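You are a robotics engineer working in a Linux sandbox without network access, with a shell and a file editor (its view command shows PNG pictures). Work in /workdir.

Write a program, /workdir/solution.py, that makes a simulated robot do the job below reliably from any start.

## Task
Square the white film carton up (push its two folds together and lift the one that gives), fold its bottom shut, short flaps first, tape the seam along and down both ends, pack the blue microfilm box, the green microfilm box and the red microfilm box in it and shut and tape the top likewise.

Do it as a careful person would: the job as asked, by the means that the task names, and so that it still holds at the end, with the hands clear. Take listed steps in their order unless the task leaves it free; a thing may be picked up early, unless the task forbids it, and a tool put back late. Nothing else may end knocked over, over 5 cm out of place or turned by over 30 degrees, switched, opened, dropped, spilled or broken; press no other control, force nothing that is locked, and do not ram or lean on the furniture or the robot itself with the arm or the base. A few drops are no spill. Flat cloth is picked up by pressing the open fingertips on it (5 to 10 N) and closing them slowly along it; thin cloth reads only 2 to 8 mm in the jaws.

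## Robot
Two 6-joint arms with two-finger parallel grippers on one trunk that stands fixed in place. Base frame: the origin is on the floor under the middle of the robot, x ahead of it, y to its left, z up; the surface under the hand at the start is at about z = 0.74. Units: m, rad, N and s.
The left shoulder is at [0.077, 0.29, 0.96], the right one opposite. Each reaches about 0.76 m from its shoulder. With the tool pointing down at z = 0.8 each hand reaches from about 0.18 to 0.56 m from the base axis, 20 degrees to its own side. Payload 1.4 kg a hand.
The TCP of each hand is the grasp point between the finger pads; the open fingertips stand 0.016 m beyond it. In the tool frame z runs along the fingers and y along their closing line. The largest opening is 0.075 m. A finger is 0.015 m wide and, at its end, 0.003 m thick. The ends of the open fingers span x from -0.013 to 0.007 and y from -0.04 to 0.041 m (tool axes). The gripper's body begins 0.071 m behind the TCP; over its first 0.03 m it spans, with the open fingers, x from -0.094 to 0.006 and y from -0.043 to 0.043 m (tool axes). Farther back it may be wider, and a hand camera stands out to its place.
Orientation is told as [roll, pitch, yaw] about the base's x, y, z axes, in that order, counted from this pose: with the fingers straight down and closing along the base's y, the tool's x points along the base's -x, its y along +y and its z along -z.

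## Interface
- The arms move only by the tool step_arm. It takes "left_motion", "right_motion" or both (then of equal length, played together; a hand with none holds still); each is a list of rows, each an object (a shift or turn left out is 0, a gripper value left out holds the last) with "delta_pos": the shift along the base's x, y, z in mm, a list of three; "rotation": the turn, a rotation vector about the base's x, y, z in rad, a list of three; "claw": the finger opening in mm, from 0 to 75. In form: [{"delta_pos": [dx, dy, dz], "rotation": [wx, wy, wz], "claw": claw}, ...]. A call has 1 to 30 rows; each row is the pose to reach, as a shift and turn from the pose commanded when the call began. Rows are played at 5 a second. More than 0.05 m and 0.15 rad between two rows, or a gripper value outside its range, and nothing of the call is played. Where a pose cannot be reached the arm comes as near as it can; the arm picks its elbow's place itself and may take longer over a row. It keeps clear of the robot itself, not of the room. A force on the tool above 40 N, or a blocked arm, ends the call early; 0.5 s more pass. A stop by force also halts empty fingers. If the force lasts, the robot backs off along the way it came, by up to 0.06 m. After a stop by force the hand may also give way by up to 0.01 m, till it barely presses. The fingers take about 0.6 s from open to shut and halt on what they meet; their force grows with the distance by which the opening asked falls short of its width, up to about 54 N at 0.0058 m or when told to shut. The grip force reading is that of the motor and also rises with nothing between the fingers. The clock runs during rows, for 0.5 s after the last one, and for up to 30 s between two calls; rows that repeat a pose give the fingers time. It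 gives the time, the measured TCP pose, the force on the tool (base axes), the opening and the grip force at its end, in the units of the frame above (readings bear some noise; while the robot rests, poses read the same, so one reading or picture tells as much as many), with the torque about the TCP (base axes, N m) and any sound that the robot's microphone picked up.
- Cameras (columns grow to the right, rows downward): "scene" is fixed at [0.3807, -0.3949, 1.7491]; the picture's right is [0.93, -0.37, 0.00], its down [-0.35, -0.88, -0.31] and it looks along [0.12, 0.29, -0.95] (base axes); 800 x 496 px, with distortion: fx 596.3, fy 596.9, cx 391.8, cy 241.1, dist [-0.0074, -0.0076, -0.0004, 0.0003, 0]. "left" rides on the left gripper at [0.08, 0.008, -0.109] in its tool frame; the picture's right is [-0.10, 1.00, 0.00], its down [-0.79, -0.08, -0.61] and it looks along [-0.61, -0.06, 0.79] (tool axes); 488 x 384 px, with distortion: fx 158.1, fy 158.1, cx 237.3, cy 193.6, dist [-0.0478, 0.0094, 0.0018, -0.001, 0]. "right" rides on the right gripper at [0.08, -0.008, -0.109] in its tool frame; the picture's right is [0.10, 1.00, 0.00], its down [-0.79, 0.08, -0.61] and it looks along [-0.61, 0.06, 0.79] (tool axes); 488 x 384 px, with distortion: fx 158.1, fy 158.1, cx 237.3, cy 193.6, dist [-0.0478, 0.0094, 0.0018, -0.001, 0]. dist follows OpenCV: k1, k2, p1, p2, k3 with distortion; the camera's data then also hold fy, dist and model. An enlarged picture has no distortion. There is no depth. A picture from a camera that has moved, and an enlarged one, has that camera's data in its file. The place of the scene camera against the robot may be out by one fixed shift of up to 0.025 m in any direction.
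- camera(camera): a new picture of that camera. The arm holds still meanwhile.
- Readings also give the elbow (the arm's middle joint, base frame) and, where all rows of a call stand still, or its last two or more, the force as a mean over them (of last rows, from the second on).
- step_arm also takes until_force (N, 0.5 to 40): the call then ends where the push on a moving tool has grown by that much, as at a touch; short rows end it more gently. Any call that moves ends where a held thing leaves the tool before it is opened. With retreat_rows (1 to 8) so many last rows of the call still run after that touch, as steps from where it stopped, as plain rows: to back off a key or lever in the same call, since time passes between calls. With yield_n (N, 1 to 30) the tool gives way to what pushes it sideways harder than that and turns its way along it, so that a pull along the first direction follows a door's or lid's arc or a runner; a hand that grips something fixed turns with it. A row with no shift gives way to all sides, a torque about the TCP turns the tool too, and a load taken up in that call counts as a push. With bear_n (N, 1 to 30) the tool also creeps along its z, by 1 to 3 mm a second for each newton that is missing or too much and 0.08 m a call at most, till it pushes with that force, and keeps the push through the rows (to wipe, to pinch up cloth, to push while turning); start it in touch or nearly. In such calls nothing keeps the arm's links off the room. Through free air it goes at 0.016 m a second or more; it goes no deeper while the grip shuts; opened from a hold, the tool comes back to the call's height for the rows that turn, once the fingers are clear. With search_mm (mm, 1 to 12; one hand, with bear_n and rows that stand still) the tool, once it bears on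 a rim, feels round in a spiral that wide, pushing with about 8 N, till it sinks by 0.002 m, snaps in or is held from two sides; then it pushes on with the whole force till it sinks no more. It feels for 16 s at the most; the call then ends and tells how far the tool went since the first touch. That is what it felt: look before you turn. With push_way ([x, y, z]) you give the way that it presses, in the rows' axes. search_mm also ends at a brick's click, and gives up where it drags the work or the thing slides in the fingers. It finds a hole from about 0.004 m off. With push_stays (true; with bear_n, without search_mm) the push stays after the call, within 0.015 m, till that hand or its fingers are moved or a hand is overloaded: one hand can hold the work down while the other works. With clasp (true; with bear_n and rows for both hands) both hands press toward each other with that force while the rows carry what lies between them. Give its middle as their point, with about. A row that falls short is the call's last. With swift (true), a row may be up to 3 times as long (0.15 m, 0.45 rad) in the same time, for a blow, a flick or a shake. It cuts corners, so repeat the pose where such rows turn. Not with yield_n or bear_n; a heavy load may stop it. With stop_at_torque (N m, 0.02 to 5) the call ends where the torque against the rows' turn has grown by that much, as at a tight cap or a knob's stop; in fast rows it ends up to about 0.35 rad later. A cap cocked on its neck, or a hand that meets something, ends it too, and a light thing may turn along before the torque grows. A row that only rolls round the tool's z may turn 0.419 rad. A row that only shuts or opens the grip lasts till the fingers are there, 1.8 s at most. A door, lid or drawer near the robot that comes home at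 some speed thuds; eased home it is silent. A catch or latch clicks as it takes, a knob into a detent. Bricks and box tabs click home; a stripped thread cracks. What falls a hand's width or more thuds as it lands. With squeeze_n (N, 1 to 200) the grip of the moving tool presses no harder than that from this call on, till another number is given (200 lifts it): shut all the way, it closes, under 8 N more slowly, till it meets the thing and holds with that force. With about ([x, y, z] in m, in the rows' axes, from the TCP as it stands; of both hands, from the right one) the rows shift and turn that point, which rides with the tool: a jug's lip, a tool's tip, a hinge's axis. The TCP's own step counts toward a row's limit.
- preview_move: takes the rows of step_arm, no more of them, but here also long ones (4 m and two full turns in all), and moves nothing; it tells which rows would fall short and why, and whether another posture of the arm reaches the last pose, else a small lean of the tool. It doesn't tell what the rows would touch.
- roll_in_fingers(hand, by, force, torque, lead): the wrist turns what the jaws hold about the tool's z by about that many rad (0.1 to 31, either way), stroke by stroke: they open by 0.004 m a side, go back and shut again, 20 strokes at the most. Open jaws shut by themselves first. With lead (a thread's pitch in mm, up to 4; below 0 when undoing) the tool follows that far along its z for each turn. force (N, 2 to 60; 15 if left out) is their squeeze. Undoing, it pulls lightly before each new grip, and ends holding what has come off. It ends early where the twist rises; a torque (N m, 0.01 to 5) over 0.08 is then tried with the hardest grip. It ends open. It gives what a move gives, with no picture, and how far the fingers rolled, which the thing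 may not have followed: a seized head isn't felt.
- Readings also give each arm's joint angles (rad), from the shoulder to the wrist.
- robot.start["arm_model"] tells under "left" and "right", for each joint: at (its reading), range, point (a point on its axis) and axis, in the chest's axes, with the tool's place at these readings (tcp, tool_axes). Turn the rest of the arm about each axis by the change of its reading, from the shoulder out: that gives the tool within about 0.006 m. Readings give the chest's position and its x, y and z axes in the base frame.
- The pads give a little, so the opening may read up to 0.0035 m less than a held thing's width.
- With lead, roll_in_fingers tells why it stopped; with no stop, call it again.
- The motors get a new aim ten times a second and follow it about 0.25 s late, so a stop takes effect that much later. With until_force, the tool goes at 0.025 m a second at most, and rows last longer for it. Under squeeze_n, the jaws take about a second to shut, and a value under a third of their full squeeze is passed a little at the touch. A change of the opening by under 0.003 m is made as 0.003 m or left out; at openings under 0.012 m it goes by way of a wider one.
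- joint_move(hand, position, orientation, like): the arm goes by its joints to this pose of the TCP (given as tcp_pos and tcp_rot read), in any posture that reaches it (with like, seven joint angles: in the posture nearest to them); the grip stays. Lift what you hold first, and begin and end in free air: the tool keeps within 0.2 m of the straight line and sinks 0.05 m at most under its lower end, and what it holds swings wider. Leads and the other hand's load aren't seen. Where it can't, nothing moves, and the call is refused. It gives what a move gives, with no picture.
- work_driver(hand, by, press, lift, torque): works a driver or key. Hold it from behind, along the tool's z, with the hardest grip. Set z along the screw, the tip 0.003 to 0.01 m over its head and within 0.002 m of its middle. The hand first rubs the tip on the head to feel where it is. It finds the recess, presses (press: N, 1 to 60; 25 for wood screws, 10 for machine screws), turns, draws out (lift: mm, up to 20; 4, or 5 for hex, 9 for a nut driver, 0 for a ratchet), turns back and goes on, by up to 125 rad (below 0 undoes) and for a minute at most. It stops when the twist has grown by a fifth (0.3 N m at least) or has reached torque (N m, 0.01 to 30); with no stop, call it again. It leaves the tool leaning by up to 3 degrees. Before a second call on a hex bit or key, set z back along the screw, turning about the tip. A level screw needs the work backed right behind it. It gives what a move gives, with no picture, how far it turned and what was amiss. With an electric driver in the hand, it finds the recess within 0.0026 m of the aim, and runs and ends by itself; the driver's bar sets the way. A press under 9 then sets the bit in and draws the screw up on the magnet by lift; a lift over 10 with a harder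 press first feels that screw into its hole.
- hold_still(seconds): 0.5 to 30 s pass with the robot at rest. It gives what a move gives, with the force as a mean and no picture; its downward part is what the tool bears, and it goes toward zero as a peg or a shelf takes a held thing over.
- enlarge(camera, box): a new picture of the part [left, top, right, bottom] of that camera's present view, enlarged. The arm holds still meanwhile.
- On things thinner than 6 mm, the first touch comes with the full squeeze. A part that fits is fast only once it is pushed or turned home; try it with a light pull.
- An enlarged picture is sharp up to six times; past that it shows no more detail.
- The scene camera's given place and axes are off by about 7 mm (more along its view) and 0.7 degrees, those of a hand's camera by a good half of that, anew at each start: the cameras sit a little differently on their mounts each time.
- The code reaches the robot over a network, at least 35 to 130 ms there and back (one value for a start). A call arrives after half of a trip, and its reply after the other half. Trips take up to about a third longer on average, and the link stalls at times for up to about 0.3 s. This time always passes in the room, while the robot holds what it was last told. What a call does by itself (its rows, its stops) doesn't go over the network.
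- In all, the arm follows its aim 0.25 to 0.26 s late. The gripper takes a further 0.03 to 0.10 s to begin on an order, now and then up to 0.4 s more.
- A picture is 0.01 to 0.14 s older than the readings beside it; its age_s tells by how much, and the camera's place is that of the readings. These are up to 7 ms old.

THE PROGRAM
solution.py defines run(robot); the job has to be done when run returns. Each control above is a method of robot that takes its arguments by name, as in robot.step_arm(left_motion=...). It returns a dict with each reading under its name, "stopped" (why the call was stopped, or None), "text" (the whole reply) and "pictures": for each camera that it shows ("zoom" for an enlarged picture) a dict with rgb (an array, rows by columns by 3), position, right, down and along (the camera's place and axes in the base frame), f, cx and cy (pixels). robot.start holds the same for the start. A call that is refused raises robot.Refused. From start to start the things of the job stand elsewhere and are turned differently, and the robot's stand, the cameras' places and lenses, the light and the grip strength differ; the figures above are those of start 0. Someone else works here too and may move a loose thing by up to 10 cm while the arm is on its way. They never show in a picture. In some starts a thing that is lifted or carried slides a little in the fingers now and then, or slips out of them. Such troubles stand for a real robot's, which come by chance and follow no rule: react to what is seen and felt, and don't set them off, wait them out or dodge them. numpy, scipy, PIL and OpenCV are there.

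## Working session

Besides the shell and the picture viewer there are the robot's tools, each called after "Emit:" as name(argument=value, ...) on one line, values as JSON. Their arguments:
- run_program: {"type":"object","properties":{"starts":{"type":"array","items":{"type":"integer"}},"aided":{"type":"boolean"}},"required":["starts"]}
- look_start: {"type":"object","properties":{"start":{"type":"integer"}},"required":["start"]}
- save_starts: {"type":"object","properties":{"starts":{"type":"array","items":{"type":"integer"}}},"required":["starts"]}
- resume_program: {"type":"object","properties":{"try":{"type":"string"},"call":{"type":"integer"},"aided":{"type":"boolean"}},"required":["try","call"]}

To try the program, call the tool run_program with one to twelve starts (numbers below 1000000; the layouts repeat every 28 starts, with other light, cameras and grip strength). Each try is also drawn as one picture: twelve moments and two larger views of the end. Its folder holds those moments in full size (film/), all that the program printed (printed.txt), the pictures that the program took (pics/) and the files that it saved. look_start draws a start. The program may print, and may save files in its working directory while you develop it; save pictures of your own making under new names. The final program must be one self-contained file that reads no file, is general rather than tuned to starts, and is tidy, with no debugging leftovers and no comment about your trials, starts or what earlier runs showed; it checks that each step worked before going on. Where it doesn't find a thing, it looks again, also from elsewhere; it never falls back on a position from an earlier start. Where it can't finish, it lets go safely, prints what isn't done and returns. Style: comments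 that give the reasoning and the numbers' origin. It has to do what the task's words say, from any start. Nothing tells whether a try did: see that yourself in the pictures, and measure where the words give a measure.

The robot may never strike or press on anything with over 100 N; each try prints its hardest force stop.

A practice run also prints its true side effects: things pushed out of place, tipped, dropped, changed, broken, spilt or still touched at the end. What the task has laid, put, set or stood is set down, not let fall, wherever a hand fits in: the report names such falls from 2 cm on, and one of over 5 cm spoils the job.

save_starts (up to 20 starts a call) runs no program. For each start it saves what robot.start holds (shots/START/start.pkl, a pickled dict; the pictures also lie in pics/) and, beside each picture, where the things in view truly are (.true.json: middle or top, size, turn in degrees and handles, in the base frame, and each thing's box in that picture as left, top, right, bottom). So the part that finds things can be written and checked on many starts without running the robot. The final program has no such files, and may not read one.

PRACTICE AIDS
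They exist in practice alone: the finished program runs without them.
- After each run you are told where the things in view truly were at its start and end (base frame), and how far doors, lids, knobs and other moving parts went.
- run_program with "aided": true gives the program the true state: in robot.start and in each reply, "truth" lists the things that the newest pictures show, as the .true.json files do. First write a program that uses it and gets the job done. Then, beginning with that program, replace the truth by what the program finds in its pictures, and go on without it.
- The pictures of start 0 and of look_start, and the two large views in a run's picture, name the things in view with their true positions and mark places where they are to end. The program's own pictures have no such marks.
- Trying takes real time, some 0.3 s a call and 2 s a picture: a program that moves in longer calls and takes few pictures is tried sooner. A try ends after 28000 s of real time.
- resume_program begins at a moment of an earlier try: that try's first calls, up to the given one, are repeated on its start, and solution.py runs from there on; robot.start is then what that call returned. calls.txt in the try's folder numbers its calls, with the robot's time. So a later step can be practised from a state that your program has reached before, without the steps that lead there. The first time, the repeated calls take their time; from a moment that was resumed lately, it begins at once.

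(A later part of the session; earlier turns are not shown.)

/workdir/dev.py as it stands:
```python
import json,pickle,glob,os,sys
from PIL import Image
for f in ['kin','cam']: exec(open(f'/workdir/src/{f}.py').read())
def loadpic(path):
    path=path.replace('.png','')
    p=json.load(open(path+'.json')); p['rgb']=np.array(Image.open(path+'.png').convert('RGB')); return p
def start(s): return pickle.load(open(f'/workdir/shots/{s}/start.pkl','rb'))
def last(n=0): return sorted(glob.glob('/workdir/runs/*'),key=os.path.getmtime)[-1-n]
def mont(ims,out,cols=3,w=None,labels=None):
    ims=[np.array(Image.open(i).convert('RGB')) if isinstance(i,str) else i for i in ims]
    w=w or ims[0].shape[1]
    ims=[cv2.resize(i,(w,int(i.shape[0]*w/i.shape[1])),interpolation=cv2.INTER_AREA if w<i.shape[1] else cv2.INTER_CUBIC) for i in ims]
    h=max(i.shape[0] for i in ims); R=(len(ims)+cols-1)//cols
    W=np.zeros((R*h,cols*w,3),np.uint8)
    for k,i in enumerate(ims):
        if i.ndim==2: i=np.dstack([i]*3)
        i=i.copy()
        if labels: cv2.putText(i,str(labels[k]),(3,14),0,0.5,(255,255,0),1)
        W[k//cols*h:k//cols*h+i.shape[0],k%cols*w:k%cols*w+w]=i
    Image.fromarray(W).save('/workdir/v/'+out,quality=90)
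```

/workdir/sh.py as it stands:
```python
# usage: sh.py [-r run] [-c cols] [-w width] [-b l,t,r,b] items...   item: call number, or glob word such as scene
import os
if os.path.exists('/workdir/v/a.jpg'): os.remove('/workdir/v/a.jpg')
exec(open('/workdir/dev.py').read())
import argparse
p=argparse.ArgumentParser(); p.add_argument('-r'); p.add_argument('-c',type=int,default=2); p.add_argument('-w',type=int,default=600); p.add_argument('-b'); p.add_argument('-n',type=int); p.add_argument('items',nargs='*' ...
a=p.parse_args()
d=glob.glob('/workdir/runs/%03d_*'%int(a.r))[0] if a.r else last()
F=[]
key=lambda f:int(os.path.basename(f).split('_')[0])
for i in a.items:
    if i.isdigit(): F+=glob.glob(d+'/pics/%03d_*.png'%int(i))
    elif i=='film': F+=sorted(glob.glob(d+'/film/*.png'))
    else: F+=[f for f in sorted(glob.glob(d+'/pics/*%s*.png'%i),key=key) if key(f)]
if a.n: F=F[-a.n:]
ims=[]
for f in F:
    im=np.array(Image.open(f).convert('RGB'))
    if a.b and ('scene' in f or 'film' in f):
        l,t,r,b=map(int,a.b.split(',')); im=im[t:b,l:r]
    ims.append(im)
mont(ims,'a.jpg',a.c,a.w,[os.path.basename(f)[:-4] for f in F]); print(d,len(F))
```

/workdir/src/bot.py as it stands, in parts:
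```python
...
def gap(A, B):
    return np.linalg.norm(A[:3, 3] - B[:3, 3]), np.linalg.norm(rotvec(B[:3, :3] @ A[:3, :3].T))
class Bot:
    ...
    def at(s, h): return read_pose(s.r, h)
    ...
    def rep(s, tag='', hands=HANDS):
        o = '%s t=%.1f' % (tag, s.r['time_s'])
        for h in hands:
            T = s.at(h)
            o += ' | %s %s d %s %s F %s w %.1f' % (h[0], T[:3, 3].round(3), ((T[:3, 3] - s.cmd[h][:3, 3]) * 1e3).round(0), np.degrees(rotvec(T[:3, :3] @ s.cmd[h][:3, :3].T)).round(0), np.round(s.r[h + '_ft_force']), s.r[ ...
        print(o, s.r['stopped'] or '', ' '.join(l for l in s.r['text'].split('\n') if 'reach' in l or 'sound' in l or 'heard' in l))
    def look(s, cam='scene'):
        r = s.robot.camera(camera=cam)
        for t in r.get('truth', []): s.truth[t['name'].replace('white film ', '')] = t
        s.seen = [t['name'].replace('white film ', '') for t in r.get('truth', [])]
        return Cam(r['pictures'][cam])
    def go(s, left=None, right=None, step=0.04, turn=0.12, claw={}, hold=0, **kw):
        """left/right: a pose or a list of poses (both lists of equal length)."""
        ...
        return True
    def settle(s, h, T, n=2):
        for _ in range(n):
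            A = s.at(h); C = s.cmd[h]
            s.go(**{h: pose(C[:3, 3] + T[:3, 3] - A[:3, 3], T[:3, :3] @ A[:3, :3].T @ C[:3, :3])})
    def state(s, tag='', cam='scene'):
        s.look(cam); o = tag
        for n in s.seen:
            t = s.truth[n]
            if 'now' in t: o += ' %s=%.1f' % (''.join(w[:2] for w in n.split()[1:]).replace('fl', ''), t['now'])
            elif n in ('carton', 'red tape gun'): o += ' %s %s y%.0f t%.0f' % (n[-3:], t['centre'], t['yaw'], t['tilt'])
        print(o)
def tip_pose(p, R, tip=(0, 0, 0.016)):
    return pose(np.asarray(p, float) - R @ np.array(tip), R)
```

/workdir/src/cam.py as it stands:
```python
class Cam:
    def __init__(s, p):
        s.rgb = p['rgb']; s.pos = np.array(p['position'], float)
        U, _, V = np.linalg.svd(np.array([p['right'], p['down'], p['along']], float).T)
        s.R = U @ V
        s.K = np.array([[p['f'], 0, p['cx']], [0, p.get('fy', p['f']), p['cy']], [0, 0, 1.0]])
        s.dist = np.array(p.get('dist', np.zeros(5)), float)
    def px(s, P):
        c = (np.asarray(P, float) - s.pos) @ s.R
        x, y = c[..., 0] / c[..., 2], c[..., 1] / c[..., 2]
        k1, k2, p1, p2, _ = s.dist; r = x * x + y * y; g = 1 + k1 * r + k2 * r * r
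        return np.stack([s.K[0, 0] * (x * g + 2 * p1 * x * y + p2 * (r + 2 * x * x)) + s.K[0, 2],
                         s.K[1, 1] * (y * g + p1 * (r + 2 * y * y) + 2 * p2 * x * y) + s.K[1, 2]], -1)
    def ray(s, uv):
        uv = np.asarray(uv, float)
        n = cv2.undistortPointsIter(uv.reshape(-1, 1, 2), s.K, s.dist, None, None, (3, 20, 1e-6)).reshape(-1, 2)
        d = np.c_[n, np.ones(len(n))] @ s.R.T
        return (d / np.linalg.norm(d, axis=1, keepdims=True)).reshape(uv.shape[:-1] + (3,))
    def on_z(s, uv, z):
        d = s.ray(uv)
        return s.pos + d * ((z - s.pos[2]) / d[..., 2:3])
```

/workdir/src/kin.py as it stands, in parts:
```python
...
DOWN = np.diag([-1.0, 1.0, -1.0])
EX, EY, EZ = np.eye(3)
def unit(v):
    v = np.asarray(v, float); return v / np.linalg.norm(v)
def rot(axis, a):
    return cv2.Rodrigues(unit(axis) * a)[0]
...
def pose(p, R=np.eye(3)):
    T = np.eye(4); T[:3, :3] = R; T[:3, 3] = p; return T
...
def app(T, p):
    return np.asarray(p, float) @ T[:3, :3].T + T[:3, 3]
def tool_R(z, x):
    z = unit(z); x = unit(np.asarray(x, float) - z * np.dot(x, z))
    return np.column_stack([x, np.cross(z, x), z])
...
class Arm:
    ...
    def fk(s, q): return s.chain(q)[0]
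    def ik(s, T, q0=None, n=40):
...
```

View /workdir/v/a.jpg

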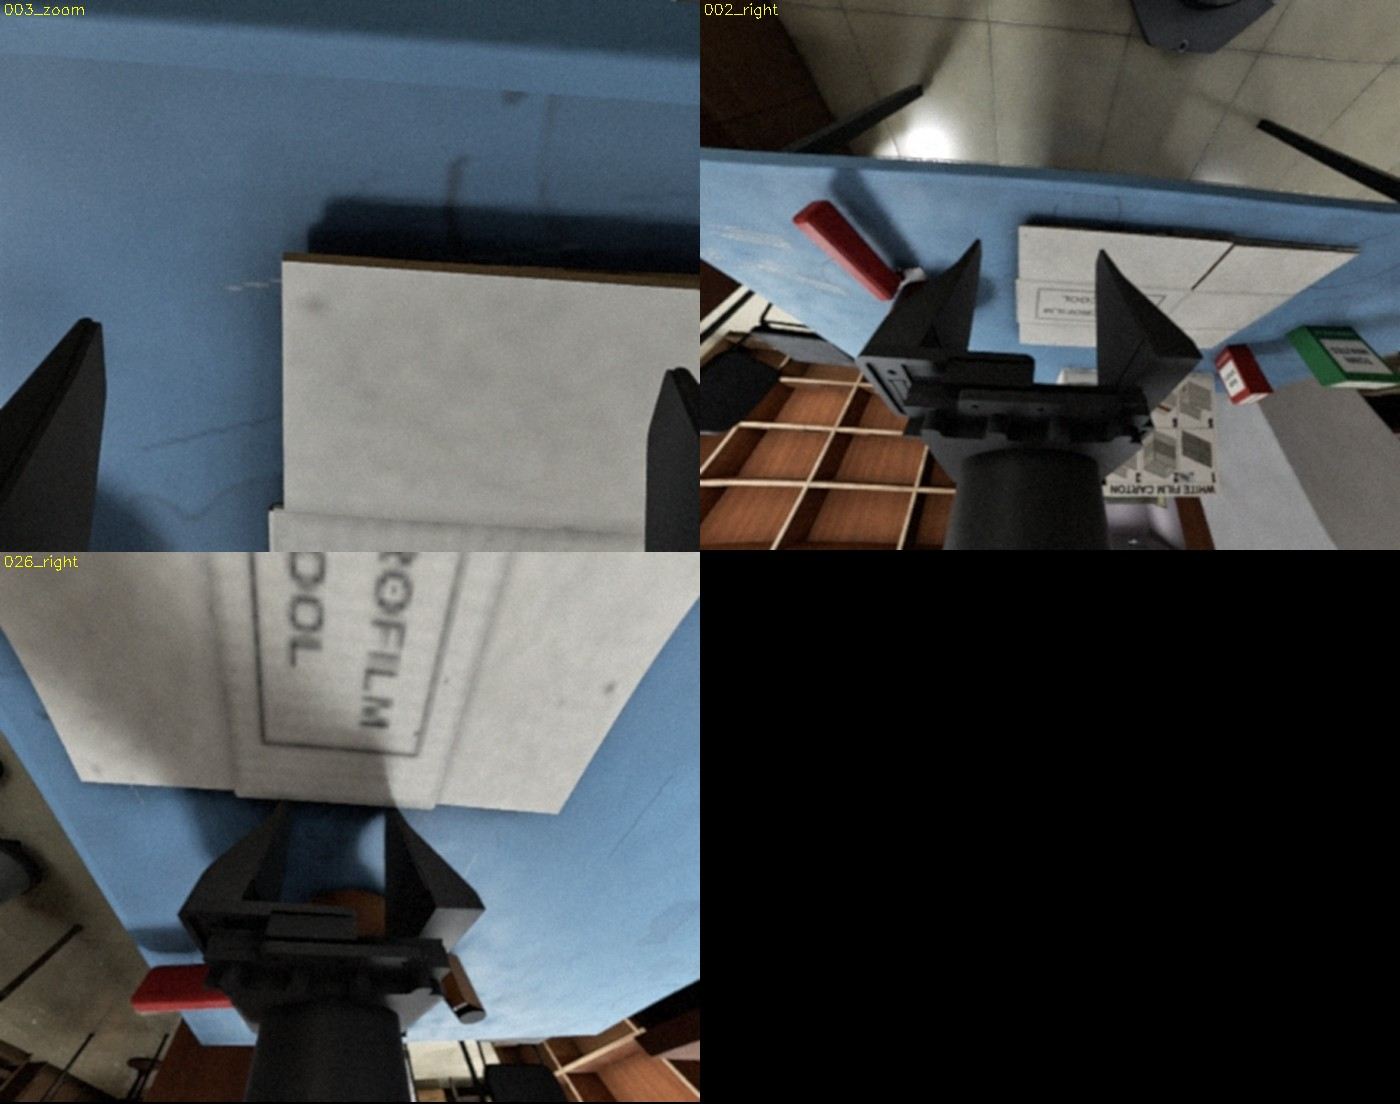

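```bash
cd /workdir; cat > e4.py <<'EOF'
def run(robot):
    b=Bot(robot)
    S=Cam(robot.start['pictures']['scene'])
    p=np.array([0.50,-0.10,1.15]); n=unit(S.pos-p)
    z=unit(np.cross(n,np.cross([1,0.5,0],n)))
    for x,cl in ((n,75),(np.cross(n,z),75),(-np.cross(n,z),0),(n,0)):
        T=pose(p,tool_R(z,x))
        q,e=b.arm['right'].ik(T,np.array([0.4,0.3,1.5,0,1.57,0])); print(q,e)
        if e>0.002: continue
        try: b.r=robot.joint_move(hand='right',position=T[:3,3].tolist(),orientation=Rot.from_matrix(T[:3,:3]@DOWN).as_euler('xyz').tolist())
        except robot.Refused as e: print(e); continue
        b.cmd['right']=T; b.go(claw={'right':cl},hold=4); b.rep()
        print('POSE',b.at('right').tolist())
        u=S.px(app(T,[-0.02*(x is not n),0,-0.09]))
        robot.enlarge(camera='scene',box=[u[0]-130,u[1]-130,u[0]+130,u[1]+130])
        u=S.px(app(T,[0,0,-0.03]))
        robot.enlarge(camera='scene',box=[u[0]-66,u[1]-42,u[0]+66,u[1]+42])
EOF
cat src/kin.py src/cam.py src/bot.py e4.py > solution.py
```

```text
(no output)
```

Emit:
run_program(starts=[6])

```text
start 6: the program ran to its end; ended at 0 s after 2 calls; force stops 0; side effects: none; picture: runs/008_start6/film.png
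truly, at the start (base frame, m): white film carton middle [0.49, -0.115, 0.742], turned -90.0 degrees; blue microfilm box middle [0.371, 0.161, 0.789], turned 64.0 degrees; white film carton inside top [0.438, -0.115, 0.828], turned -90.0 degrees; green microfilm box middle [0.546, 0.168, 0.789], turned 91.0 degrees; red microfilm box middle [0.665, 0.073, 0.789], turned 20.0 degrees; white film carton left bottom flap middle [0.393, -0.08, 0.749], turned to 0.0 degrees (shut 90.0, open 0.0); white film carton front bottom flap middle [0.389, -0.115, 0.742], turned to 0.0 degrees (shut 90.0, open 0.0); white film carton back bottom flap middle [0.389, -0.285, 0.752], turned to 0.0 degrees (shut 90.0, open 0.0); white film carton left wall middle [0.49, -0.08, 0.749], turned to 2.0 degrees (shut 90.0, open 0.0); white film carton back wall middle [0.49, -0.285, 0.752], turned to 178.0 degrees (shut 90.0, open 0.0); white film carton left top flap middle [0.587, -0.08, 0.749], turned to 0.0 degrees (shut 90.0, open 0.0); white film carton front top flap middle [0.591, -0.115, 0.742], turned to 0.0 degrees (shut 90.0, open 0.0)
truly, at the end (base frame, m): white film carton middle [0.49, -0.115, 0.742], turned -90.0 degrees; blue microfilm box middle [0.371, 0.161, 0.789], turned 64.0 degrees; white film carton inside top [0.438, -0.115, 0.828], turned -90.0 degrees; green microfilm box middle [0.546, 0.168, 0.789], turned 91.0 degrees; red microfilm box middle [0.665, 0.073, 0.789], turned 20.0 degrees; white film carton left bottom flap middle [0.393, -0.08, 0.749], turned to 0.0 degrees (shut 90.0, open 0.0); white film carton front bottom flap middle [0.389, -0.115, 0.742], turned to 0.0 degrees (shut 90.0, open 0.0); white film carton back bottom flap middle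 [0.389, -0.285, 0.752], turned to 0.0 degrees (shut 90.0, open 0.0); white film carton left wall middle [0.49, -0.08, 0.749], turned to 2.0 degrees (shut 90.0, open 0.0); white film carton back wall middle [0.49, -0.285, 0.752], turned to 178.0 degrees (shut 90.0, open 0.0); white film carton left top flap middle [0.587, -0.08, 0.749], turned to 0.0 degrees (shut 90.0, open 0.0); white film carton front top flap middle [0.591, -0.115, 0.742], turned to 0.0 degrees (shut 90.0, open 0.0)
truly, parts that move: white film carton left bottom flap turns from 90 (shut) to 0 (open) degrees: 0 at the start, 0 to 0 on the way, 0 at the end; white film carton front bottom flap turns from 90 (shut) to 0 (open) degrees: 0 at the start, 0 to 0 on the way, 0 at the end; white film carton back bottom flap turns from 90 (shut) to 0 (open) degrees: 0 at the start, 0 to 0 on the way, 0 at the end; white film carton left wall turns from 90 (shut) to 0 (open) degrees: 2 at the start, 2 to 2 on the way, 2 at the end; white film carton back wall turns from 90 (shut) to 0 (open) degrees: 178 at the start, 178 to 178 on the way, 178 at the end; white film carton left top flap turns from 90 (shut) to 0 (open) degrees: 0 at the start, 0 to 0 on the way, 0 at the end; white film carton front top flap turns from 90 (shut) to 0 (open) degrees: 0 at the start, 0 to 0 on the way, 0 at the end
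[ 0.336   0.1973  2.341  -1.1515  1.4197  2.0595] 0.19808938506651505
[ 0.2599  0.0322  2.2455 -0.9014  1.3446  1.4735] 7.914025348953976e-07
it found no way there; nothing moved
[ 0.53    0.0329  2.2976 -0.9495  1.6099 -1.7198] 2.3915787155262994e-08
it found no way there; nothing moved
[ 0.336   0.1973  2.341  -1.1515  1.4197  2.0595] 0.19808938506651505
```

```bash
cd /workdir; python3 - <<'EOF'
s=open('src/bot.py').read()
s=s.replace("    def settle(","""    def swing(s, left=None, right=None, seed=None, **kw):
        way = {}
        for h, T in (('left', left), ('right', right)):
            if T is None: continue
            A = s.arm[h]; q0 = A.ik(s.cmd[h], s.q(h))[0]
            q1, e = A.ik(T, q0)
            for k in (-1.5, 0, 1.5):
                if e > 0.002: q1, e = A.ik(T, np.array([0.3, 0.6, 1.5, 0.5, 1.57, k]))
            if e > 0.002: print('NO IK', h, T[:3, 3], q1, e)
            way[h] = (q0, q1)
        n = max(math.ceil(max(np.abs(b - a).max() / 0.1, gap(s.cmd[h], s.arm[h].fk(b))[0] / 0.035, gap(s.cmd[h], s.arm[h].fk(b))[1] / 0.1)) for h, (a, b) in way.items())
        return s.go(**{h: [s.arm[h].fk(a + (b - a) * (i + 1) / n) for i in range(n)] for h, (a, b) in way.items()}, **{'step': 0.049, 'turn': 0.149, **kw})
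    def settle(""")
open('src/bot.py','w').write(s)
EOF
cat > e4.py <<'EOF'
def run(robot):
    b=Bot(robot)
    S=Cam(robot.start['pictures']['scene'])
    p=np.array([0.54,-0.08,1.2]); n=unit(S.pos-p)
    z=unit(np.cross(n,np.cross([1,0.5,0],n)))
    for x,cl in ((-n,75),(np.cross(n,z),75),(-np.cross(n,z),0),(-n,0)):
        T=pose(p,tool_R(z,x))
        b.swing(right=T,claw={'right':cl}); b.rep()
        print('POSE',b.at('right').tolist())
        u=S.px(app(T,[0,0,-0.09]))
        robot.enlarge(camera='scene',box=[u[0]-130,u[1]-130,u[0]+130,u[1]+130])
        u=S.px(app(T,[0,0,-0.03]))
        robot.enlarge(camera='scene',box=[u[0]-80,u[1]-60,u[0]+80,u[1]+60])
EOF
cat src/kin.py src/cam.py src/bot.py e4.py > solution.py
```

```text
(no output)
```

Emit:
run_program(starts=[6])

```text
start 6: the program ran to its end; ended at 22 s after 13 calls; force stops 0; side effects: none; picture: runs/009_start6/film.png
truly, at the start (base frame, m): white film carton middle [0.49, -0.115, 0.742], turned -90.0 degrees; blue microfilm box middle [0.371, 0.161, 0.789], turned 64.0 degrees; white film carton inside top [0.438, -0.115, 0.828], turned -90.0 degrees; green microfilm box middle [0.546, 0.168, 0.789], turned 91.0 degrees; red microfilm box middle [0.665, 0.073, 0.789], turned 20.0 degrees; white film carton left bottom flap middle [0.393, -0.08, 0.749], turned to 0.0 degrees (shut 90.0, open 0.0); white film carton front bottom flap middle [0.389, -0.115, 0.742], turned to 0.0 degrees (shut 90.0, open 0.0); white film carton back bottom flap middle [0.389, -0.285, 0.752], turned to 0.0 degrees (shut 90.0, open 0.0); white film carton left wall middle [0.49, -0.08, 0.749], turned to 2.0 degrees (shut 90.0, open 0.0); white film carton back wall middle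 [0.49, -0.285, 0.752], turned to 178.0 degrees (shut 90.0, open 0.0); white film carton left top flap middle [0.587, -0.08, 0.749], turned to 0.0 degrees (shut 90.0, open 0.0); white film carton front top flap middle [0.591, -0.115, 0.742], turned to 0.0 degrees (shut 90.0, open 0.0)
truly, at the end (base frame, m): white film carton middle [0.49, -0.115, 0.742], turned -90.0 degrees; blue microfilm box middle [0.371, 0.161, 0.789], turned 64.0 degrees; white film carton inside top [0.438, -0.115, 0.828], turned -90.0 degrees; green microfilm box middle [0.546, 0.168, 0.789], turned 91.0 degrees; red microfilm box middle [0.665, 0.073, 0.789], turned 20.0 degrees
truly, parts that move: white film carton left bottom flap turns from 90 (shut) to 0 (open) degrees: 0 at the start, 0 to 0 on the way, 0 at the end; white film carton front bottom flap turns from 90 (shut) to 0 (open) degrees: 0 at the start, 0 to 0 on the way, 0 at the end; white film carton back bottom flap turns from 90 (shut) to 0 (open) degrees: 0 at the start, 0 to 0 on the way, 0 at the end; white film carton left wall turns from 90 (shut) to 0 (open) degrees: 2 at the start, 2 to 2 on the way, 2 at the end; white film carton back wall turns from 90 (shut) to 0 (open) degrees: 178 at the start, 178 to 178 on the way, 178 at the end; white film carton left top flap turns from 90 (shut) to 0 (open) degrees: 0 at the start, 0 to 0 on the way, 0 at the end; white film carton front top flap turns from 90 (shut) to 0 (open) degrees: 0 at the start, 0 to 0 on the way, 0 at the end
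 t=5.0 | l [0.256 0.464 1.012] d [0. 0. 0.] [-0. -0.  0.] F [-0.  0.  1.] w 75.0 | r [ 0.54  -0.08   1.199] d [ 0.  0. -1.] [ 0.  0. -0.] F [-0. -1. -1.] w 75.0  
POSE [[0.29517825471976455, -0.44249614722771474, 0.8467980618950554, 0.5402], [-0.009328568156577677, 0.8849121613085713, 0.46566451935308606, -0.0796], [-0.9553966588578492, -0.1453534535428079, 0.25707897188692197, 1.1989], [0.0, 0.0, 0.0, 1.0]]
 t=9.3 | l [0.256 0.464 1.012] d [0. 0. 0.] [-0. -0.  0.] F [ 0.  0. -0.] w 75.0 | r [ 0.539 -0.08   1.2  ] d [-1.  0. -0.] [ 0.  0. -0.] F [-4. -1.  0.] w 75.0  
POSE [[-0.4398004665734619, -0.2997391794085256, 0.8466002444656324, 0.5392], [0.885906886563663, 0.0099864951236604, 0.4637556018575108, -0.0799], [-0.14746029275992295, 0.9539689168115744, 0.2611489379961348, 1.1997], [0.0, 0.0, 0.0, 1.0]]
 t=17.4 | l [0.256 0.464 1.012] d [0. 0. 0.] [-0. -0.  0.] F [1. 1. 1.] w 75.0 | r [ 0.541 -0.08   1.2  ] d [ 1. -0. -0.] [0. 0. 0.] F [2. 1. 1.] w 0.0  
POSE [[0.4447812674635845, 0.29850208938990025, 0.8444324287610888, 0.5406], [-0.8839069871145018, -0.005808508169210025, 0.46762666665087904, -0.0803], [0.14449242971052645, -0.9543913054207442, 0.26126456685443666, 1.1996], [0.0, 0.0, 0.0, 1.0]]
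 t=21.5 | l [0.256 0.464 1.012] d [0. 0. 0.] [-0. -0.  0.] F [ 0.  0. -1.] w 75.0 | r [ 0.54  -0.08   1.199] d [ 0. -0. -1.] [-0.  0. -0.] F [ 0.  0. -1.] w 0.0  
POSE [[0.3018357247888608, -0.44138797033426214, 0.8450277243294348, 0.54], [-0.010143278680569467, 0.8848309901698685, 0.4658017096712054, -0.0804], [-0.9533059892494073, -0.14916694834717967, 0.26259648204421615, 1.1989], [0.0, 0.0, 0.0, 1.0]]
```

```bash
cd /workdir; python3 - <<'EOF'
exec(open('/workdir/dev.py').read())
d=last()
P=[np.array(eval(l[5:])) for l in open(d+'/printed.txt') if l.startswith('POSE')]
F=sorted(glob.glob(d+'/pics/*zoom.png'))
ims=[]
for k,T in enumerate(P[:4]):
    c=Cam(loadpic(F[2*k]))
    a=np.arange(-0.13,0.13,0.0005); z=np.arange(-0.22,0.05,0.0005)
    A,Z=np.meshgrid(a,z)
    pts=np.dstack([A*0,A,Z]) if k in(0,3) else np.dstack([A,A*0,Z])
    uv=c.px(app(T,pts)).astype(np.float32)
    im=cv2.remap(c.rgb,uv[...,0],uv[...,1],cv2.INTER_LINEAR)
    im=(255*(im/255.)**0.55).astype(np.uint8)
    for aa in range(-12,13,2):
        for zz in range(-20,5,2): cv2.circle(im,(int((aa/100+0.13)/0.0005),int((zz/100+0.22)/0.0005)),3 if aa==0 and zz==0 else 1,(255,255,0),-1)
    ims.append(im)
mont(ims,'a.jpg',2)
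EOF
```

```text
(no output)
```

View /workdir/v/a.jpg

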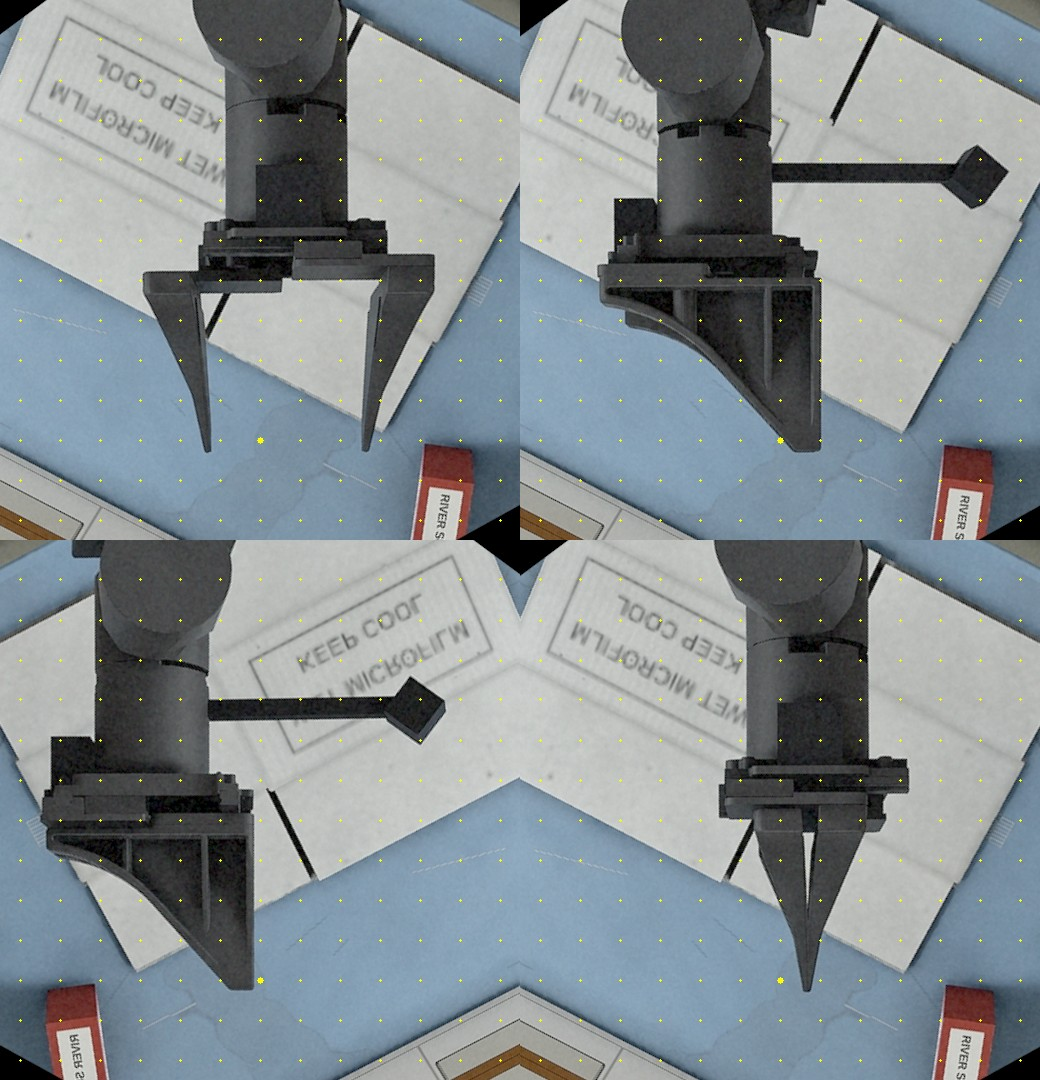

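```bash
cd /workdir; cat > e5.py <<'EOF'
def run(robot):
    b=Bot(robot)
    c=np.array([0.49,-0.115,0.74]); u=np.array([0,-1.,0]); v=np.array([1.,0,0])
    RL=rot(EY,-0.5)@tool_R(-EZ,-u)
    def RR(t): return rot(v,t)@rot(EY,-0.1)@DOWN
    pl=c+u*0.02-v*0.1395; pr=c+u*0.293
    TL=lambda p: tip_pose(p,RL,(0,0,0.016))
    TR=lambda p,t: tip_pose(p,RR(t),(0,0.003,0.016))
    b.swing(left=TL(pl+[-0.02,0.1,0.2]),right=TR(pr+[0,0,0.14],0.25),claw={'left':0,'right':0}); b.rep()
    b.go(left=TL(pl+[-0.02,0,0.03]),right=TR(pr+[0,-0.01,0.03],0.25)); b.rep()
    b.go(left=TL(pl+[-0.02,0,0.0075]),step=0.01); b.rep()
    b.go(left=TL(pl+[0.006,0,0.0075]),step=0.004); b.rep(); b.state()
    b.go(left=TL(pl+[0.008,0,-0.008]),right=TR(pr+[0,-0.01,0.003],0.25),step=0.004); b.rep(); b.state()
    robot.enlarge(camera='left',box=[170,130,310,240])
    hinge=c+u*0.12+v*0.0+EZ*0.003
    def arc(a,r=0.165): return TR(hinge+r*(u*np.cos(a)+EZ*np.sin(a)),0.25+0.6*a)
    b.go(right=arc(0),step=0.004); b.rep(); b.state()
    for a0,a1 in ((0,10),(10,30),(30,60),(60,90)):
        b.go(right=[arc(a) for a in np.radians(np.linspace(a0,a1,7)[1:])]); b.rep(str(a1)); b.state()
    b.look('left')
    T=b.cmd['right'].copy(); T[:3,3]+=u*0.10
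    b.go(right=T,step=0.01); b.rep('off'); b.state()
    b.r=robot.hold_still(seconds=5); b.state()
EOF
cat src/kin.py src/cam.py src/bot.py e5.py > solution.py
```

```text
(no output)
```

Emit:
run_program(starts=[6], aided=true)

```text
start 6: the program ran to its end; ended at 28 s after 23 calls; force stops 0; side effects: none; picture: runs/010_start6/film.png
truly, at the start (base frame, m): white film carton middle [0.49, -0.115, 0.742], turned -90.0 degrees; blue microfilm box middle [0.371, 0.161, 0.789], turned 64.0 degrees; white film carton inside top [0.438, -0.115, 0.828], turned -90.0 degrees; green microfilm box middle [0.546, 0.168, 0.789], turned 91.0 degrees; red microfilm box middle [0.665, 0.073, 0.789], turned 20.0 degrees; white film carton left bottom flap middle [0.393, -0.08, 0.749], turned to 0.0 degrees (shut 90.0, open 0.0); white film carton front bottom flap middle [0.389, -0.115, 0.742], turned to 0.0 degrees (shut 90.0, open 0.0); white film carton back bottom flap middle [0.389, -0.285, 0.752], turned to 0.0 degrees (shut 90.0, open 0.0); white film carton left wall middle [0.49, -0.08, 0.749], turned to 2.0 degrees (shut 90.0, open 0.0); white film carton back wall middle [0.49, -0.285, 0.752], turned to 178.0 degrees (shut 90.0, open 0.0); white film carton left top flap middle [0.587, -0.08, 0.749], turned to 0.0 degrees (shut 90.0, open 0.0); white film carton front top flap middle [0.591, -0.115, 0.742], turned to 0.0 degrees (shut 90.0, open 0.0)
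truly, at the end (base frame, m): white film carton middle [0.494, -0.112, 0.742], turned -91.0 degrees; blue microfilm box middle [0.371, 0.161, 0.789], turned 64.0 degrees; white film carton inside top [0.442, -0.111, 0.828], turned -91.0 degrees; green microfilm box middle [0.546, 0.168, 0.789], turned 91.0 degrees; red microfilm box middle [0.665, 0.073, 0.789], turned 20.0 degrees; white film carton front bottom flap middle [0.393, -0.11, 0.742], turned to 0.0 degrees (shut 90.0, open 0.0); white film carton left bottom flap middle [0.397, -0.075, 0.749], turned to 0.0 degrees (shut 90.0, open 0.0); white film carton back bottom flap middle [0.39, -0.28, 0.752], turned to 0.0 degrees (shut 90.0, open 0.0); white film carton back wall middle [0.492, -0.281, 0.752], turned to 178.0 degrees (shut 90.0, open 0.0); white film carton left wall middle [0.494, -0.076, 0.749], turned to 2.0 degrees (shut 90.0, open 0.0); white film carton back top flap middle [0.593, -0.283, 0.752], turned to 0.0 degrees (shut 90.0, open 0.0); white film carton front top flap middle [0.595, -0.113, 0.742], turned to 0.0 degrees (shut 90.0, open 0.0); white film carton left top flap middle [0.592, -0.078, 0.749], turned to 0.0 degrees (shut 90.0, open 0.0); red tape gun middle [0.474, -0.551, 0.769], turned 10.0 degrees
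truly, parts that move: white film carton left bottom flap turns from 90 (shut) to 0 (open) degrees: 0 at the start, 0 to 0 on the way, 0 at the end; white film carton front bottom flap turns from 90 (shut) to 0 (open) degrees: 0 at the start, 0 to 0 on the way, 0 at the end; white film carton back bottom flap turns from 90 (shut) to 0 (open) degrees: 0 at the start, 0 to 0 on the way, 0 at the end; white film carton left wall turns from 90 (shut) to 0 (open) degrees: 2 at the start, 2 to 2 on the way, 2 at the end; white film carton back wall turns from 90 (shut) to 0 (open) degrees: 178 at the start, 178 to 178 on the way, 178 at the end; white film carton left top flap turns from 90 (shut) to 0 (open) degrees: 0 at the start, 0 to 0 on the way, 0 at the end; white film carton front top flap turns from 90 (shut) to 0 (open) degrees: 0 at the start, 0 to 0 on the way, 0 at the end; white film carton back top flap turns from 90 (shut) to 0 (open) degrees: 0 at the start, 0 to 0 on the way, 0 at the end
.0 lewa=2.0 bato=0.0 frto=0.0 leto=0.0
 t=13.3 | l [ 0.345 -0.134  0.76 ] d [-6.  1. 14.] [ 1. -0. -0.] F [-10.   1.  18.] w 0.0 | r [ 0.487 -0.409  0.757] d [-1. -2. -1.] [-0.  0.  0.] F [ 4. -2. -1.] w 0.0  
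 ton [0.494, -0.114, 0.742] y-91 t0 frbo=0.0 lebo=0.0 bawa=178.0 gun [0.474, -0.551, 0.769] y10 t0 babo=0.0 bato=0.0 lewa=2.0 frto=0.0 leto=0.0
10 t=15.3 | l [ 0.345 -0.134  0.76 ] d [-6.  1. 14.] [ 1. -0. -0.] F [-10.   2.  19.] w 0.0 | r [ 0.488 -0.406  0.784] d [-0.  0. -1.] [-0. -0. -0.] F [-1.  0. -1.] w 0.0  
 ton [0.494, -0.112, 0.742] y-91 t0 frbo=0.0 lebo=0.0 bawa=178.0 gun [0.474, -0.551, 0.769] y10 t0 babo=0.0 bato=0.0 lewa=2.0 frto=0.0 leto=0.0
30 t=17.2 | l [ 0.345 -0.134  0.76 ] d [-5.  1. 14.] [ 1. -0. -0.] F [-9.  0. 18.] w 0.0 | r [ 0.488 -0.389  0.836] d [-0. -0. -1.] [-0.  0. -0.] F [ 3. -1. -1.] w 0.0  
 ton [0.494, -0.112, 0.742] y-91 t0 frbo=0.0 lebo=0.0 bawa=178.0 babo=0.0 lewa=2.0 gun [0.474, -0.551, 0.769] y10 t0 bato=0.0 frto=0.0 leto=0.0
60 t=19.1 | l [ 0.345 -0.134  0.76 ] d [-5.  1. 14.] [ 1. -0. -0.] F [-10.   0.  19.] w 0.0 | r [ 0.488 -0.333  0.893] d [-1. -1. -1.] [-0. -0. -0.] F [ 6. -4.  0.] w 0.0  
 ton [0.494, -0.112, 0.742] y-91 t0 frbo=0.0 lebo=0.0 bawa=178.0 babo=0.0 lewa=2.0 bato=0.0 gun [0.474, -0.551, 0.769] y10 t0 frto=0.0 leto=0.0
90 t=21.1 | l [ 0.345 -0.134  0.76 ] d [-5.  1. 14.] [ 1. -0. -0.] F [-10.  -0.  19.] w 0.0 | r [ 0.488 -0.251  0.91 ] d [-0. -0. -1.] [-0.  0.  0.] F [-5.  2. -0.] w 0.0  
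 ton [0.494, -0.112, 0.742] y-91 t0 frbo=0.0 lebo=0.0 babo=0.0 bawa=178.0 lewa=2.0 bato=0.0 frto=0.0 leto=0.0 gun [0.474, -0.551, 0.769] y10 t0
UNREACHABLE right 1 10 [ 0.4884 -0.2709  0.9111] [-0.2759  1.0848  0.8908  1.5359  0.4104 -0.4719] 0.007852560784992945
STOP None ['right hand out of reach, approached as far as the arm can: row 3 (row 3: joint 4 at its end (1 is at the shoulder); short by 0.011 m and 0.0 rad)']
off t=22.6 | l [ 0.345 -0.134  0.76 ] d [-5.  1. 14.] [ 1. -0. -0.] F [-11.   0.  18.] w 0.0 | r [ 0.488 -0.269  0.911] d [0. 0. 0.] [0. 0. 0.] F [-2.  1.  0.] w 0.0  right hand out of reach, approached as far as the arm can: row 3 (row 3: joint 4 at its end (1 is at the shoulder); short by 0.011 m and 0.0 rad)
 ton [0.494, -0.112, 0.742] y-91 t0 frbo=0.0 lebo=0.0 babo=0.0 bawa=178.0 lewa=2.0 bato=0.0 frto=0.0 leto=0.0 gun [0.474, -0.551, 0.769] y10 t0
 ton [0.494, -0.112, 0.742] y-91 t0 frbo=0.0 lebo=0.0 babo=0.0 bawa=178.0 lewa=2.0 bato=0.0 frto=0.0 leto=0.0 gun [0.474, -0.551, 0.769] y10 t0
```

```bash
cd /workdir; python3 sh.py -c 1 -w 600 zoom; sed -i 's/r=0.165/r=0.153/; s/0.25+0.6\*a/0.25+0.3*a/; s/rot(EY,-0.1)@DOWN/rot(EY,-0.3)@DOWN/' e5.py; cat src/kin.py src/cam.py src/bot.py e5.py > solution.py
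```

```text
/workdir/runs/010_start6 1
```

View /workdir/v/a.jpg

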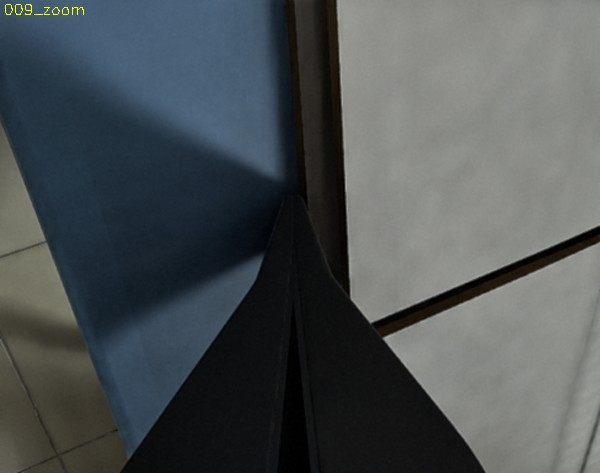

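Emit:
run_program(starts=[6], aided=true)

```text
start 6: the program ran to its end; ended at 30 s after 23 calls; force stops 0; side effects: none; picture: runs/011_start6/film.png
truly, at the start (base frame, m): white film carton middle [0.49, -0.115, 0.742], turned -90.0 degrees; blue microfilm box middle [0.371, 0.161, 0.789], turned 64.0 degrees; white film carton inside top [0.438, -0.115, 0.828], turned -90.0 degrees; green microfilm box middle [0.546, 0.168, 0.789], turned 91.0 degrees; red microfilm box middle [0.665, 0.073, 0.789], turned 20.0 degrees; white film carton left bottom flap middle [0.393, -0.08, 0.749], turned to 0.0 degrees (shut 90.0, open 0.0); white film carton front bottom flap middle [0.389, -0.115, 0.742], turned to 0.0 degrees (shut 90.0, open 0.0); white film carton back bottom flap middle [0.389, -0.285, 0.752], turned to 0.0 degrees (shut 90.0, open 0.0); white film carton left wall middle [0.49, -0.08, 0.749], turned to 2.0 degrees (shut 90.0, open 0.0); white film carton back wall middle [0.49, -0.285, 0.752], turned to 178.0 degrees (shut 90.0, open 0.0); white film carton left top flap middle [0.587, -0.08, 0.749], turned to 0.0 degrees (shut 90.0, open 0.0); white film carton front top flap middle [0.591, -0.115, 0.742], turned to 0.0 degrees (shut 90.0, open 0.0)
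truly, at the end (base frame, m): white film carton middle [0.496, -0.099, 0.742], turned -91.0 degrees; blue microfilm box middle [0.371, 0.161, 0.789], turned 64.0 degrees; white film carton inside top [0.443, -0.098, 0.828], turned -91.0 degrees; green microfilm box middle [0.546, 0.168, 0.789], turned 91.0 degrees; red microfilm box middle [0.665, 0.073, 0.789], turned 20.0 degrees; white film carton front bottom flap middle [0.394, -0.097, 0.742], turned to 0.0 degrees (shut 90.0, open 0.0); white film carton left bottom flap middle [0.399, -0.062, 0.749], turned to 0.0 degrees (shut 90.0, open 0.0); white film carton back bottom flap middle [0.391, -0.267, 0.752], turned to 0.0 degrees (shut 90.0, open 0.0); white film carton right wall middle [0.491, -0.304, 0.745], turned to 2.0 degrees (shut 90.0, open 0.0); white film carton left wall middle [0.496, -0.064, 0.749], turned to 2.0 degrees (shut 90.0, open 0.0); white film carton back wall middle [0.492, -0.269, 0.752], turned to 178.0 degrees (shut 90.0, open 0.0); white film carton right bottom flap middle [0.394, -0.302, 0.745], turned to -0.0 degrees (shut 90.0, open 0.0); white film carton back top flap middle [0.593, -0.271, 0.752], turned to 0.0 degrees (shut 90.0, open 0.0); red tape gun middle [0.474, -0.551, 0.769], turned 10.0 degrees; white film carton front top flap middle [0.597, -0.101, 0.742], turned to 0.0 degrees (shut 90.0, open 0.0); white film carton left top flap middle [0.594, -0.066, 0.749], turned to 0.0 degrees (shut 90.0, open 0.0)
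truly, parts that move: white film carton left bottom flap turns from 90 (shut) to 0 (open) degrees: 0 at the start, 0 to 0 on the way, 0 at the end; white film carton front bottom flap turns from 90 (shut) to 0 (open) degrees: 0 at the start, 0 to 0 on the way, 0 at the end; white film carton back bottom flap turns from 90 (shut) to 0 (open) degrees: 0 at the start, 0 to 0 on the way, 0 at the end; white film carton left wall turns from 90 (shut) to 0 (open) degrees: 2 at the start, 2 to 2 on the way, 2 at the end; white film carton back wall turns from 90 (shut) to 0 (open) degrees: 178 at the start, 178 to 178 on the way, 178 at the end; white film carton left top flap turns from 90 (shut) to 0 (open) degrees: 0 at the start, 0 to 0 on the way, 0 at the end; white film carton front top flap turns from 90 (shut) to 0 (open) degrees: 0 at the start, 0 to 0 on the way, 0 at the end; white film carton back top flap turns from 90 (shut) to 0 (open) degrees: 0 at the start, 0 to 0 on the way, 0 at the end
w 0.0  
 ton [0.495, -0.115, 0.742] y-91 t0 frbo=0.0 lebo=0.0 gun [0.474, -0.551, 0.769] y10 t0 bawa=178.0 babo=0.0 lewa=2.0 bato=0.0 frto=0.0 leto=0.0
 t=11.2 | l [ 0.346 -0.134  0.76 ] d [-5.  1. 14.] [ 1. -0.  0.] F [-8. -1. 18.] w 0.0 | r [ 0.485 -0.426  0.758] d [ 0. -1.  1.] [-0.  0. -0.] F [-0.  0.  2.] w 0.0  
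 ton [0.495, -0.115, 0.742] y-91 t0 frbo=0.0 lebo=0.0 gun [0.474, -0.551, 0.769] y10 t0 bawa=178.0 babo=0.0 lewa=2.0 bato=0.0 frto=0.0 leto=0.0
 t=13.7 | l [ 0.346 -0.134  0.76 ] d [-5.  1. 14.] [ 1. -0.  0.] F [-9. -1. 18.] w 0.0 | r [ 0.485 -0.398  0.757] d [-1. -3. -0.] [-1.  0.  0.] F [ 5. -4. -2.] w 0.0  
 ton [0.495, -0.104, 0.742] y-91 t0 frbo=0.0 lebo=0.0 bawa=178.0 babo=0.0 gun [0.474, -0.551, 0.769] y10 t0 bato=0.0 lewa=2.0 frto=0.0 leto=0.0
10 t=15.7 | l [ 0.346 -0.134  0.76 ] d [-5.  1. 14.] [ 1. -0.  0.] F [-8.  1. 18.] w 0.0 | r [ 0.484 -0.393  0.782] d [-1. -0. -2.] [-0.  0.  0.] F [-3.  2. -2.] w 0.0  
 ton [0.496, -0.099, 0.742] y-91 t0 frbo=0.0 lebo=0.0 bawa=178.0 babo=0.0 gun [0.474, -0.551, 0.769] y10 t0 bato=0.0 lewa=2.0 frto=0.0 leto=0.0
30 t=17.6 | l [ 0.346 -0.134  0.76 ] d [-5.  1. 14.] [ 1. -0.  0.] F [-10.  -0.  18.] w 0.0 | r [ 0.485 -0.378  0.832] d [-0. -2. -0.] [-0.  0.  0.] F [-6.  3.  1.] w 0.0  
 ton [0.496, -0.099, 0.742] y-91 t0 frbo=0.0 lebo=0.0 bawa=178.0 babo=0.0 lewa=2.0 bato=0.0 gun [0.474, -0.551, 0.769] y10 t0 frto=0.0 leto=0.0
60 t=19.6 | l [ 0.346 -0.134  0.76 ] d [-5.  1. 14.] [ 1. -0.  0.] F [-10.  -0.  18.] w 0.0 | r [ 0.485 -0.324  0.886] d [-0. -1. -1.] [-0.  0. -0.] F [-5.  2. -1.] w 0.0  
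 ton [0.496, -0.099, 0.742] y-91 t0 frbo=0.0 lebo=0.0 babo=0.0 bawa=178.0 lewa=2.0 bato=0.0 gun [0.474, -0.551, 0.769] y10 t0 frto=0.0 leto=0.0
90 t=21.6 | l [ 0.346 -0.134  0.76 ] d [-5.  1. 14.] [ 1. -0. -0.] F [-8. -0. 18.] w 0.0 | r [ 0.485 -0.248  0.904] d [-0. -0. -1.] [-0.  0.  0.] F [ 5. -1. -0.] w 0.0  
 ton [0.496, -0.099, 0.742] y-91 t0 frbo=0.0 lebo=0.0 babo=0.0 bawa=178.0 lewa=2.0 bato=0.0 frto=0.0 leto=0.0 gun [0.474, -0.551, 0.769] y10 t0
off t=24.4 | l [ 0.346 -0.134  0.76 ] d [-5.  1. 14.] [ 1. -1. -0.] F [-10.  -0.  18.] w 0.0 | r [ 0.485 -0.348  0.906] d [-0. -0.  0.] [-0. -0. -0.] F [-5.  4. -1.] w 0.0  
 ton [0.496, -0.099, 0.742] y-91 t0 frbo=0.0 lebo=0.0 babo=0.0 lewa=2.0 bawa=178.0 bato=0.0 gun [0.474, -0.551, 0.769] y10 t0 frto=0.0 leto=0.0
 ton [0.496, -0.099, 0.742] y-91 t0 frbo=0.0 lebo=0.0 babo=0.0 lewa=2.0 bawa=178.0 bato=0.0 gun [0.474, -0.551, 0.769] y10 t0 frto=0.0 leto=0.0
```

```bash
cd /workdir; sed -i 's/0,0.0075\]/0,0.012]/g; s/0.008,0,-0.008/0.010,0,-0.003/; s/0.006,0,0.012/0.008,0,0.012/' e5.py; python3 - <<'EOF'
s=open('/workdir/src/bot.py').read()
s=s.replace("""            elif n in ('carton', 'red tape gun'): o += ' %s %s y%.0f t%.0f' % (n[-3:], t['centre'], t['yaw'], t['tilt'])
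        print(o)""","""            elif n in ('carton', 'red tape gun'): o += ' %s %s y%.0f t%.0f' % (n[-3:], t['centre'], t['yaw'], t['tilt'])
        print(o)""")
open('/workdir/src/bot.py','w').write(s)
EOF
cat > src/quiet.py <<'EOF'
import builtins
_LOG = []
def print(*a, **k):
    with open('log.txt', 'a') as f: builtins.print(*a, file=f)
EOF
cat > mk.sh <<'EOF'
cd /workdir; cat src/kin.py src/quiet.py src/cam.py src/bot.py "$@" > solution.py; python3 -m py_compile solution.py
EOF
cat > lg.sh <<'EOF'
d=$(ls -dt /workdir/runs/* | head -1); cat $(find $d -name log.txt)
EOF
sh mk.sh e5.py
```

```text
(no output)
```

Emit:
run_program(starts=[6], aided=true)

```text
start 6: the program ran to its end; ended at 30 s after 23 calls; force stops 0; side effects: film carton front bottom is still touched; picture: runs/012_start6/film.png
truly, at the start (base frame, m): white film carton middle [0.49, -0.115, 0.742], turned -90.0 degrees; blue microfilm box middle [0.371, 0.161, 0.789], turned 64.0 degrees; white film carton inside top [0.438, -0.115, 0.828], turned -90.0 degrees; green microfilm box middle [0.546, 0.168, 0.789], turned 91.0 degrees; red microfilm box middle [0.665, 0.073, 0.789], turned 20.0 degrees; white film carton left bottom flap middle [0.393, -0.08, 0.749], turned to 0.0 degrees (shut 90.0, open 0.0); white film carton front bottom flap middle [0.389, -0.115, 0.742], turned to 0.0 degrees (shut 90.0, open 0.0); white film carton back bottom flap middle [0.389, -0.285, 0.752], turned to 0.0 degrees (shut 90.0, open 0.0); white film carton left wall middle [0.49, -0.08, 0.749], turned to 2.0 degrees (shut 90.0, open 0.0); white film carton back wall middle [0.49, -0.285, 0.752], turned to 178.0 degrees (shut 90.0, open 0.0); white film carton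 left top flap middle [0.587, -0.08, 0.749], turned to 0.0 degrees (shut 90.0, open 0.0); white film carton front top flap middle [0.591, -0.115, 0.742], turned to 0.0 degrees (shut 90.0, open 0.0)
truly, at the end (base frame, m): white film carton middle [0.503, -0.107, 0.742], turned -89.0 degrees; blue microfilm box middle [0.371, 0.161, 0.789], turned 64.0 degrees; white film carton inside top [0.451, -0.108, 0.829], turned -89.0 degrees; green microfilm box middle [0.546, 0.168, 0.789], turned 91.0 degrees; red microfilm box middle [0.665, 0.073, 0.789], turned 20.0 degrees; white film carton front bottom flap middle [0.402, -0.109, 0.742], turned to -0.0 degrees (shut 90.0, open 0.0); white film carton left bottom flap middle [0.405, -0.066, 0.78], turned to 0.0 degrees (shut 90.0, open 0.0); white film carton back wall middle [0.506, -0.262, 0.815], turned to 155.8 degrees (shut 90.0, open 0.0); white film carton right wall middle [0.507, -0.306, 0.777], turned to 24.2 degrees (shut 90.0, open 0.0); white film carton back bottom flap middle [0.405, -0.264, 0.815], turned to 0.0 degrees (shut 90.0, open 0.0); white film carton right bottom flap middle [0.409, -0.307, 0.777], turned to -0.0 degrees (shut 90.0, open 0.0); white film carton left wall middle [0.502, -0.064, 0.78], turned to 24.2 degrees (shut 90.0, open 0.0); white film carton back top flap middle [0.607, -0.26, 0.815], turned to 0.0 degrees (shut 90.0, open 0.0); white film carton right top flap middle [0.604, -0.304, 0.777], turned to -0.0 degrees (shut 90.0, open 0.0); red tape gun middle [0.474, -0.551, 0.769], turned 10.0 degrees; white film carton front top flap middle [0.604, -0.105, 0.742], turned to 0.0 degrees (shut 90.0, open 0.0)
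truly, parts that move: white film carton left bottom flap turns from 90 (shut) to 0 (open) degrees: 0 at the start, 0 to 0.1 on the way, 0 at the end; white film carton front bottom flap turns from 90 (shut) to 0 (open) degrees: 0 at the start, 0 to 0.4 on the way, -0 at the end; white film carton back bottom flap turns from 90 (shut) to 0 (open) degrees: 0 at the start, 0 to 0 on the way, 0 at the end; white film carton left wall turns from 90 (shut) to 0 (open) degrees: 2 at the start, 2 to 86 on the way, 24.2 at the end; white film carton back wall turns from 90 (shut) to 0 (open) degrees: 178 at the start, 94 to 178 on the way, 155.8 at the end; white film carton left top flap turns from 90 (shut) to 0 (open) degrees: 0 at the start, 0 to 0 on the way, 0 at the end; white film carton front top flap turns from 90 (shut) to 0 (open) degrees: 0 at the start, 0 to 0 on the way, 0 at the end; white film carton back top flap turns from 90 (shut) to 0 (open) degrees: 0 at the start, 0 to 0 on the way, 0 at the end
```

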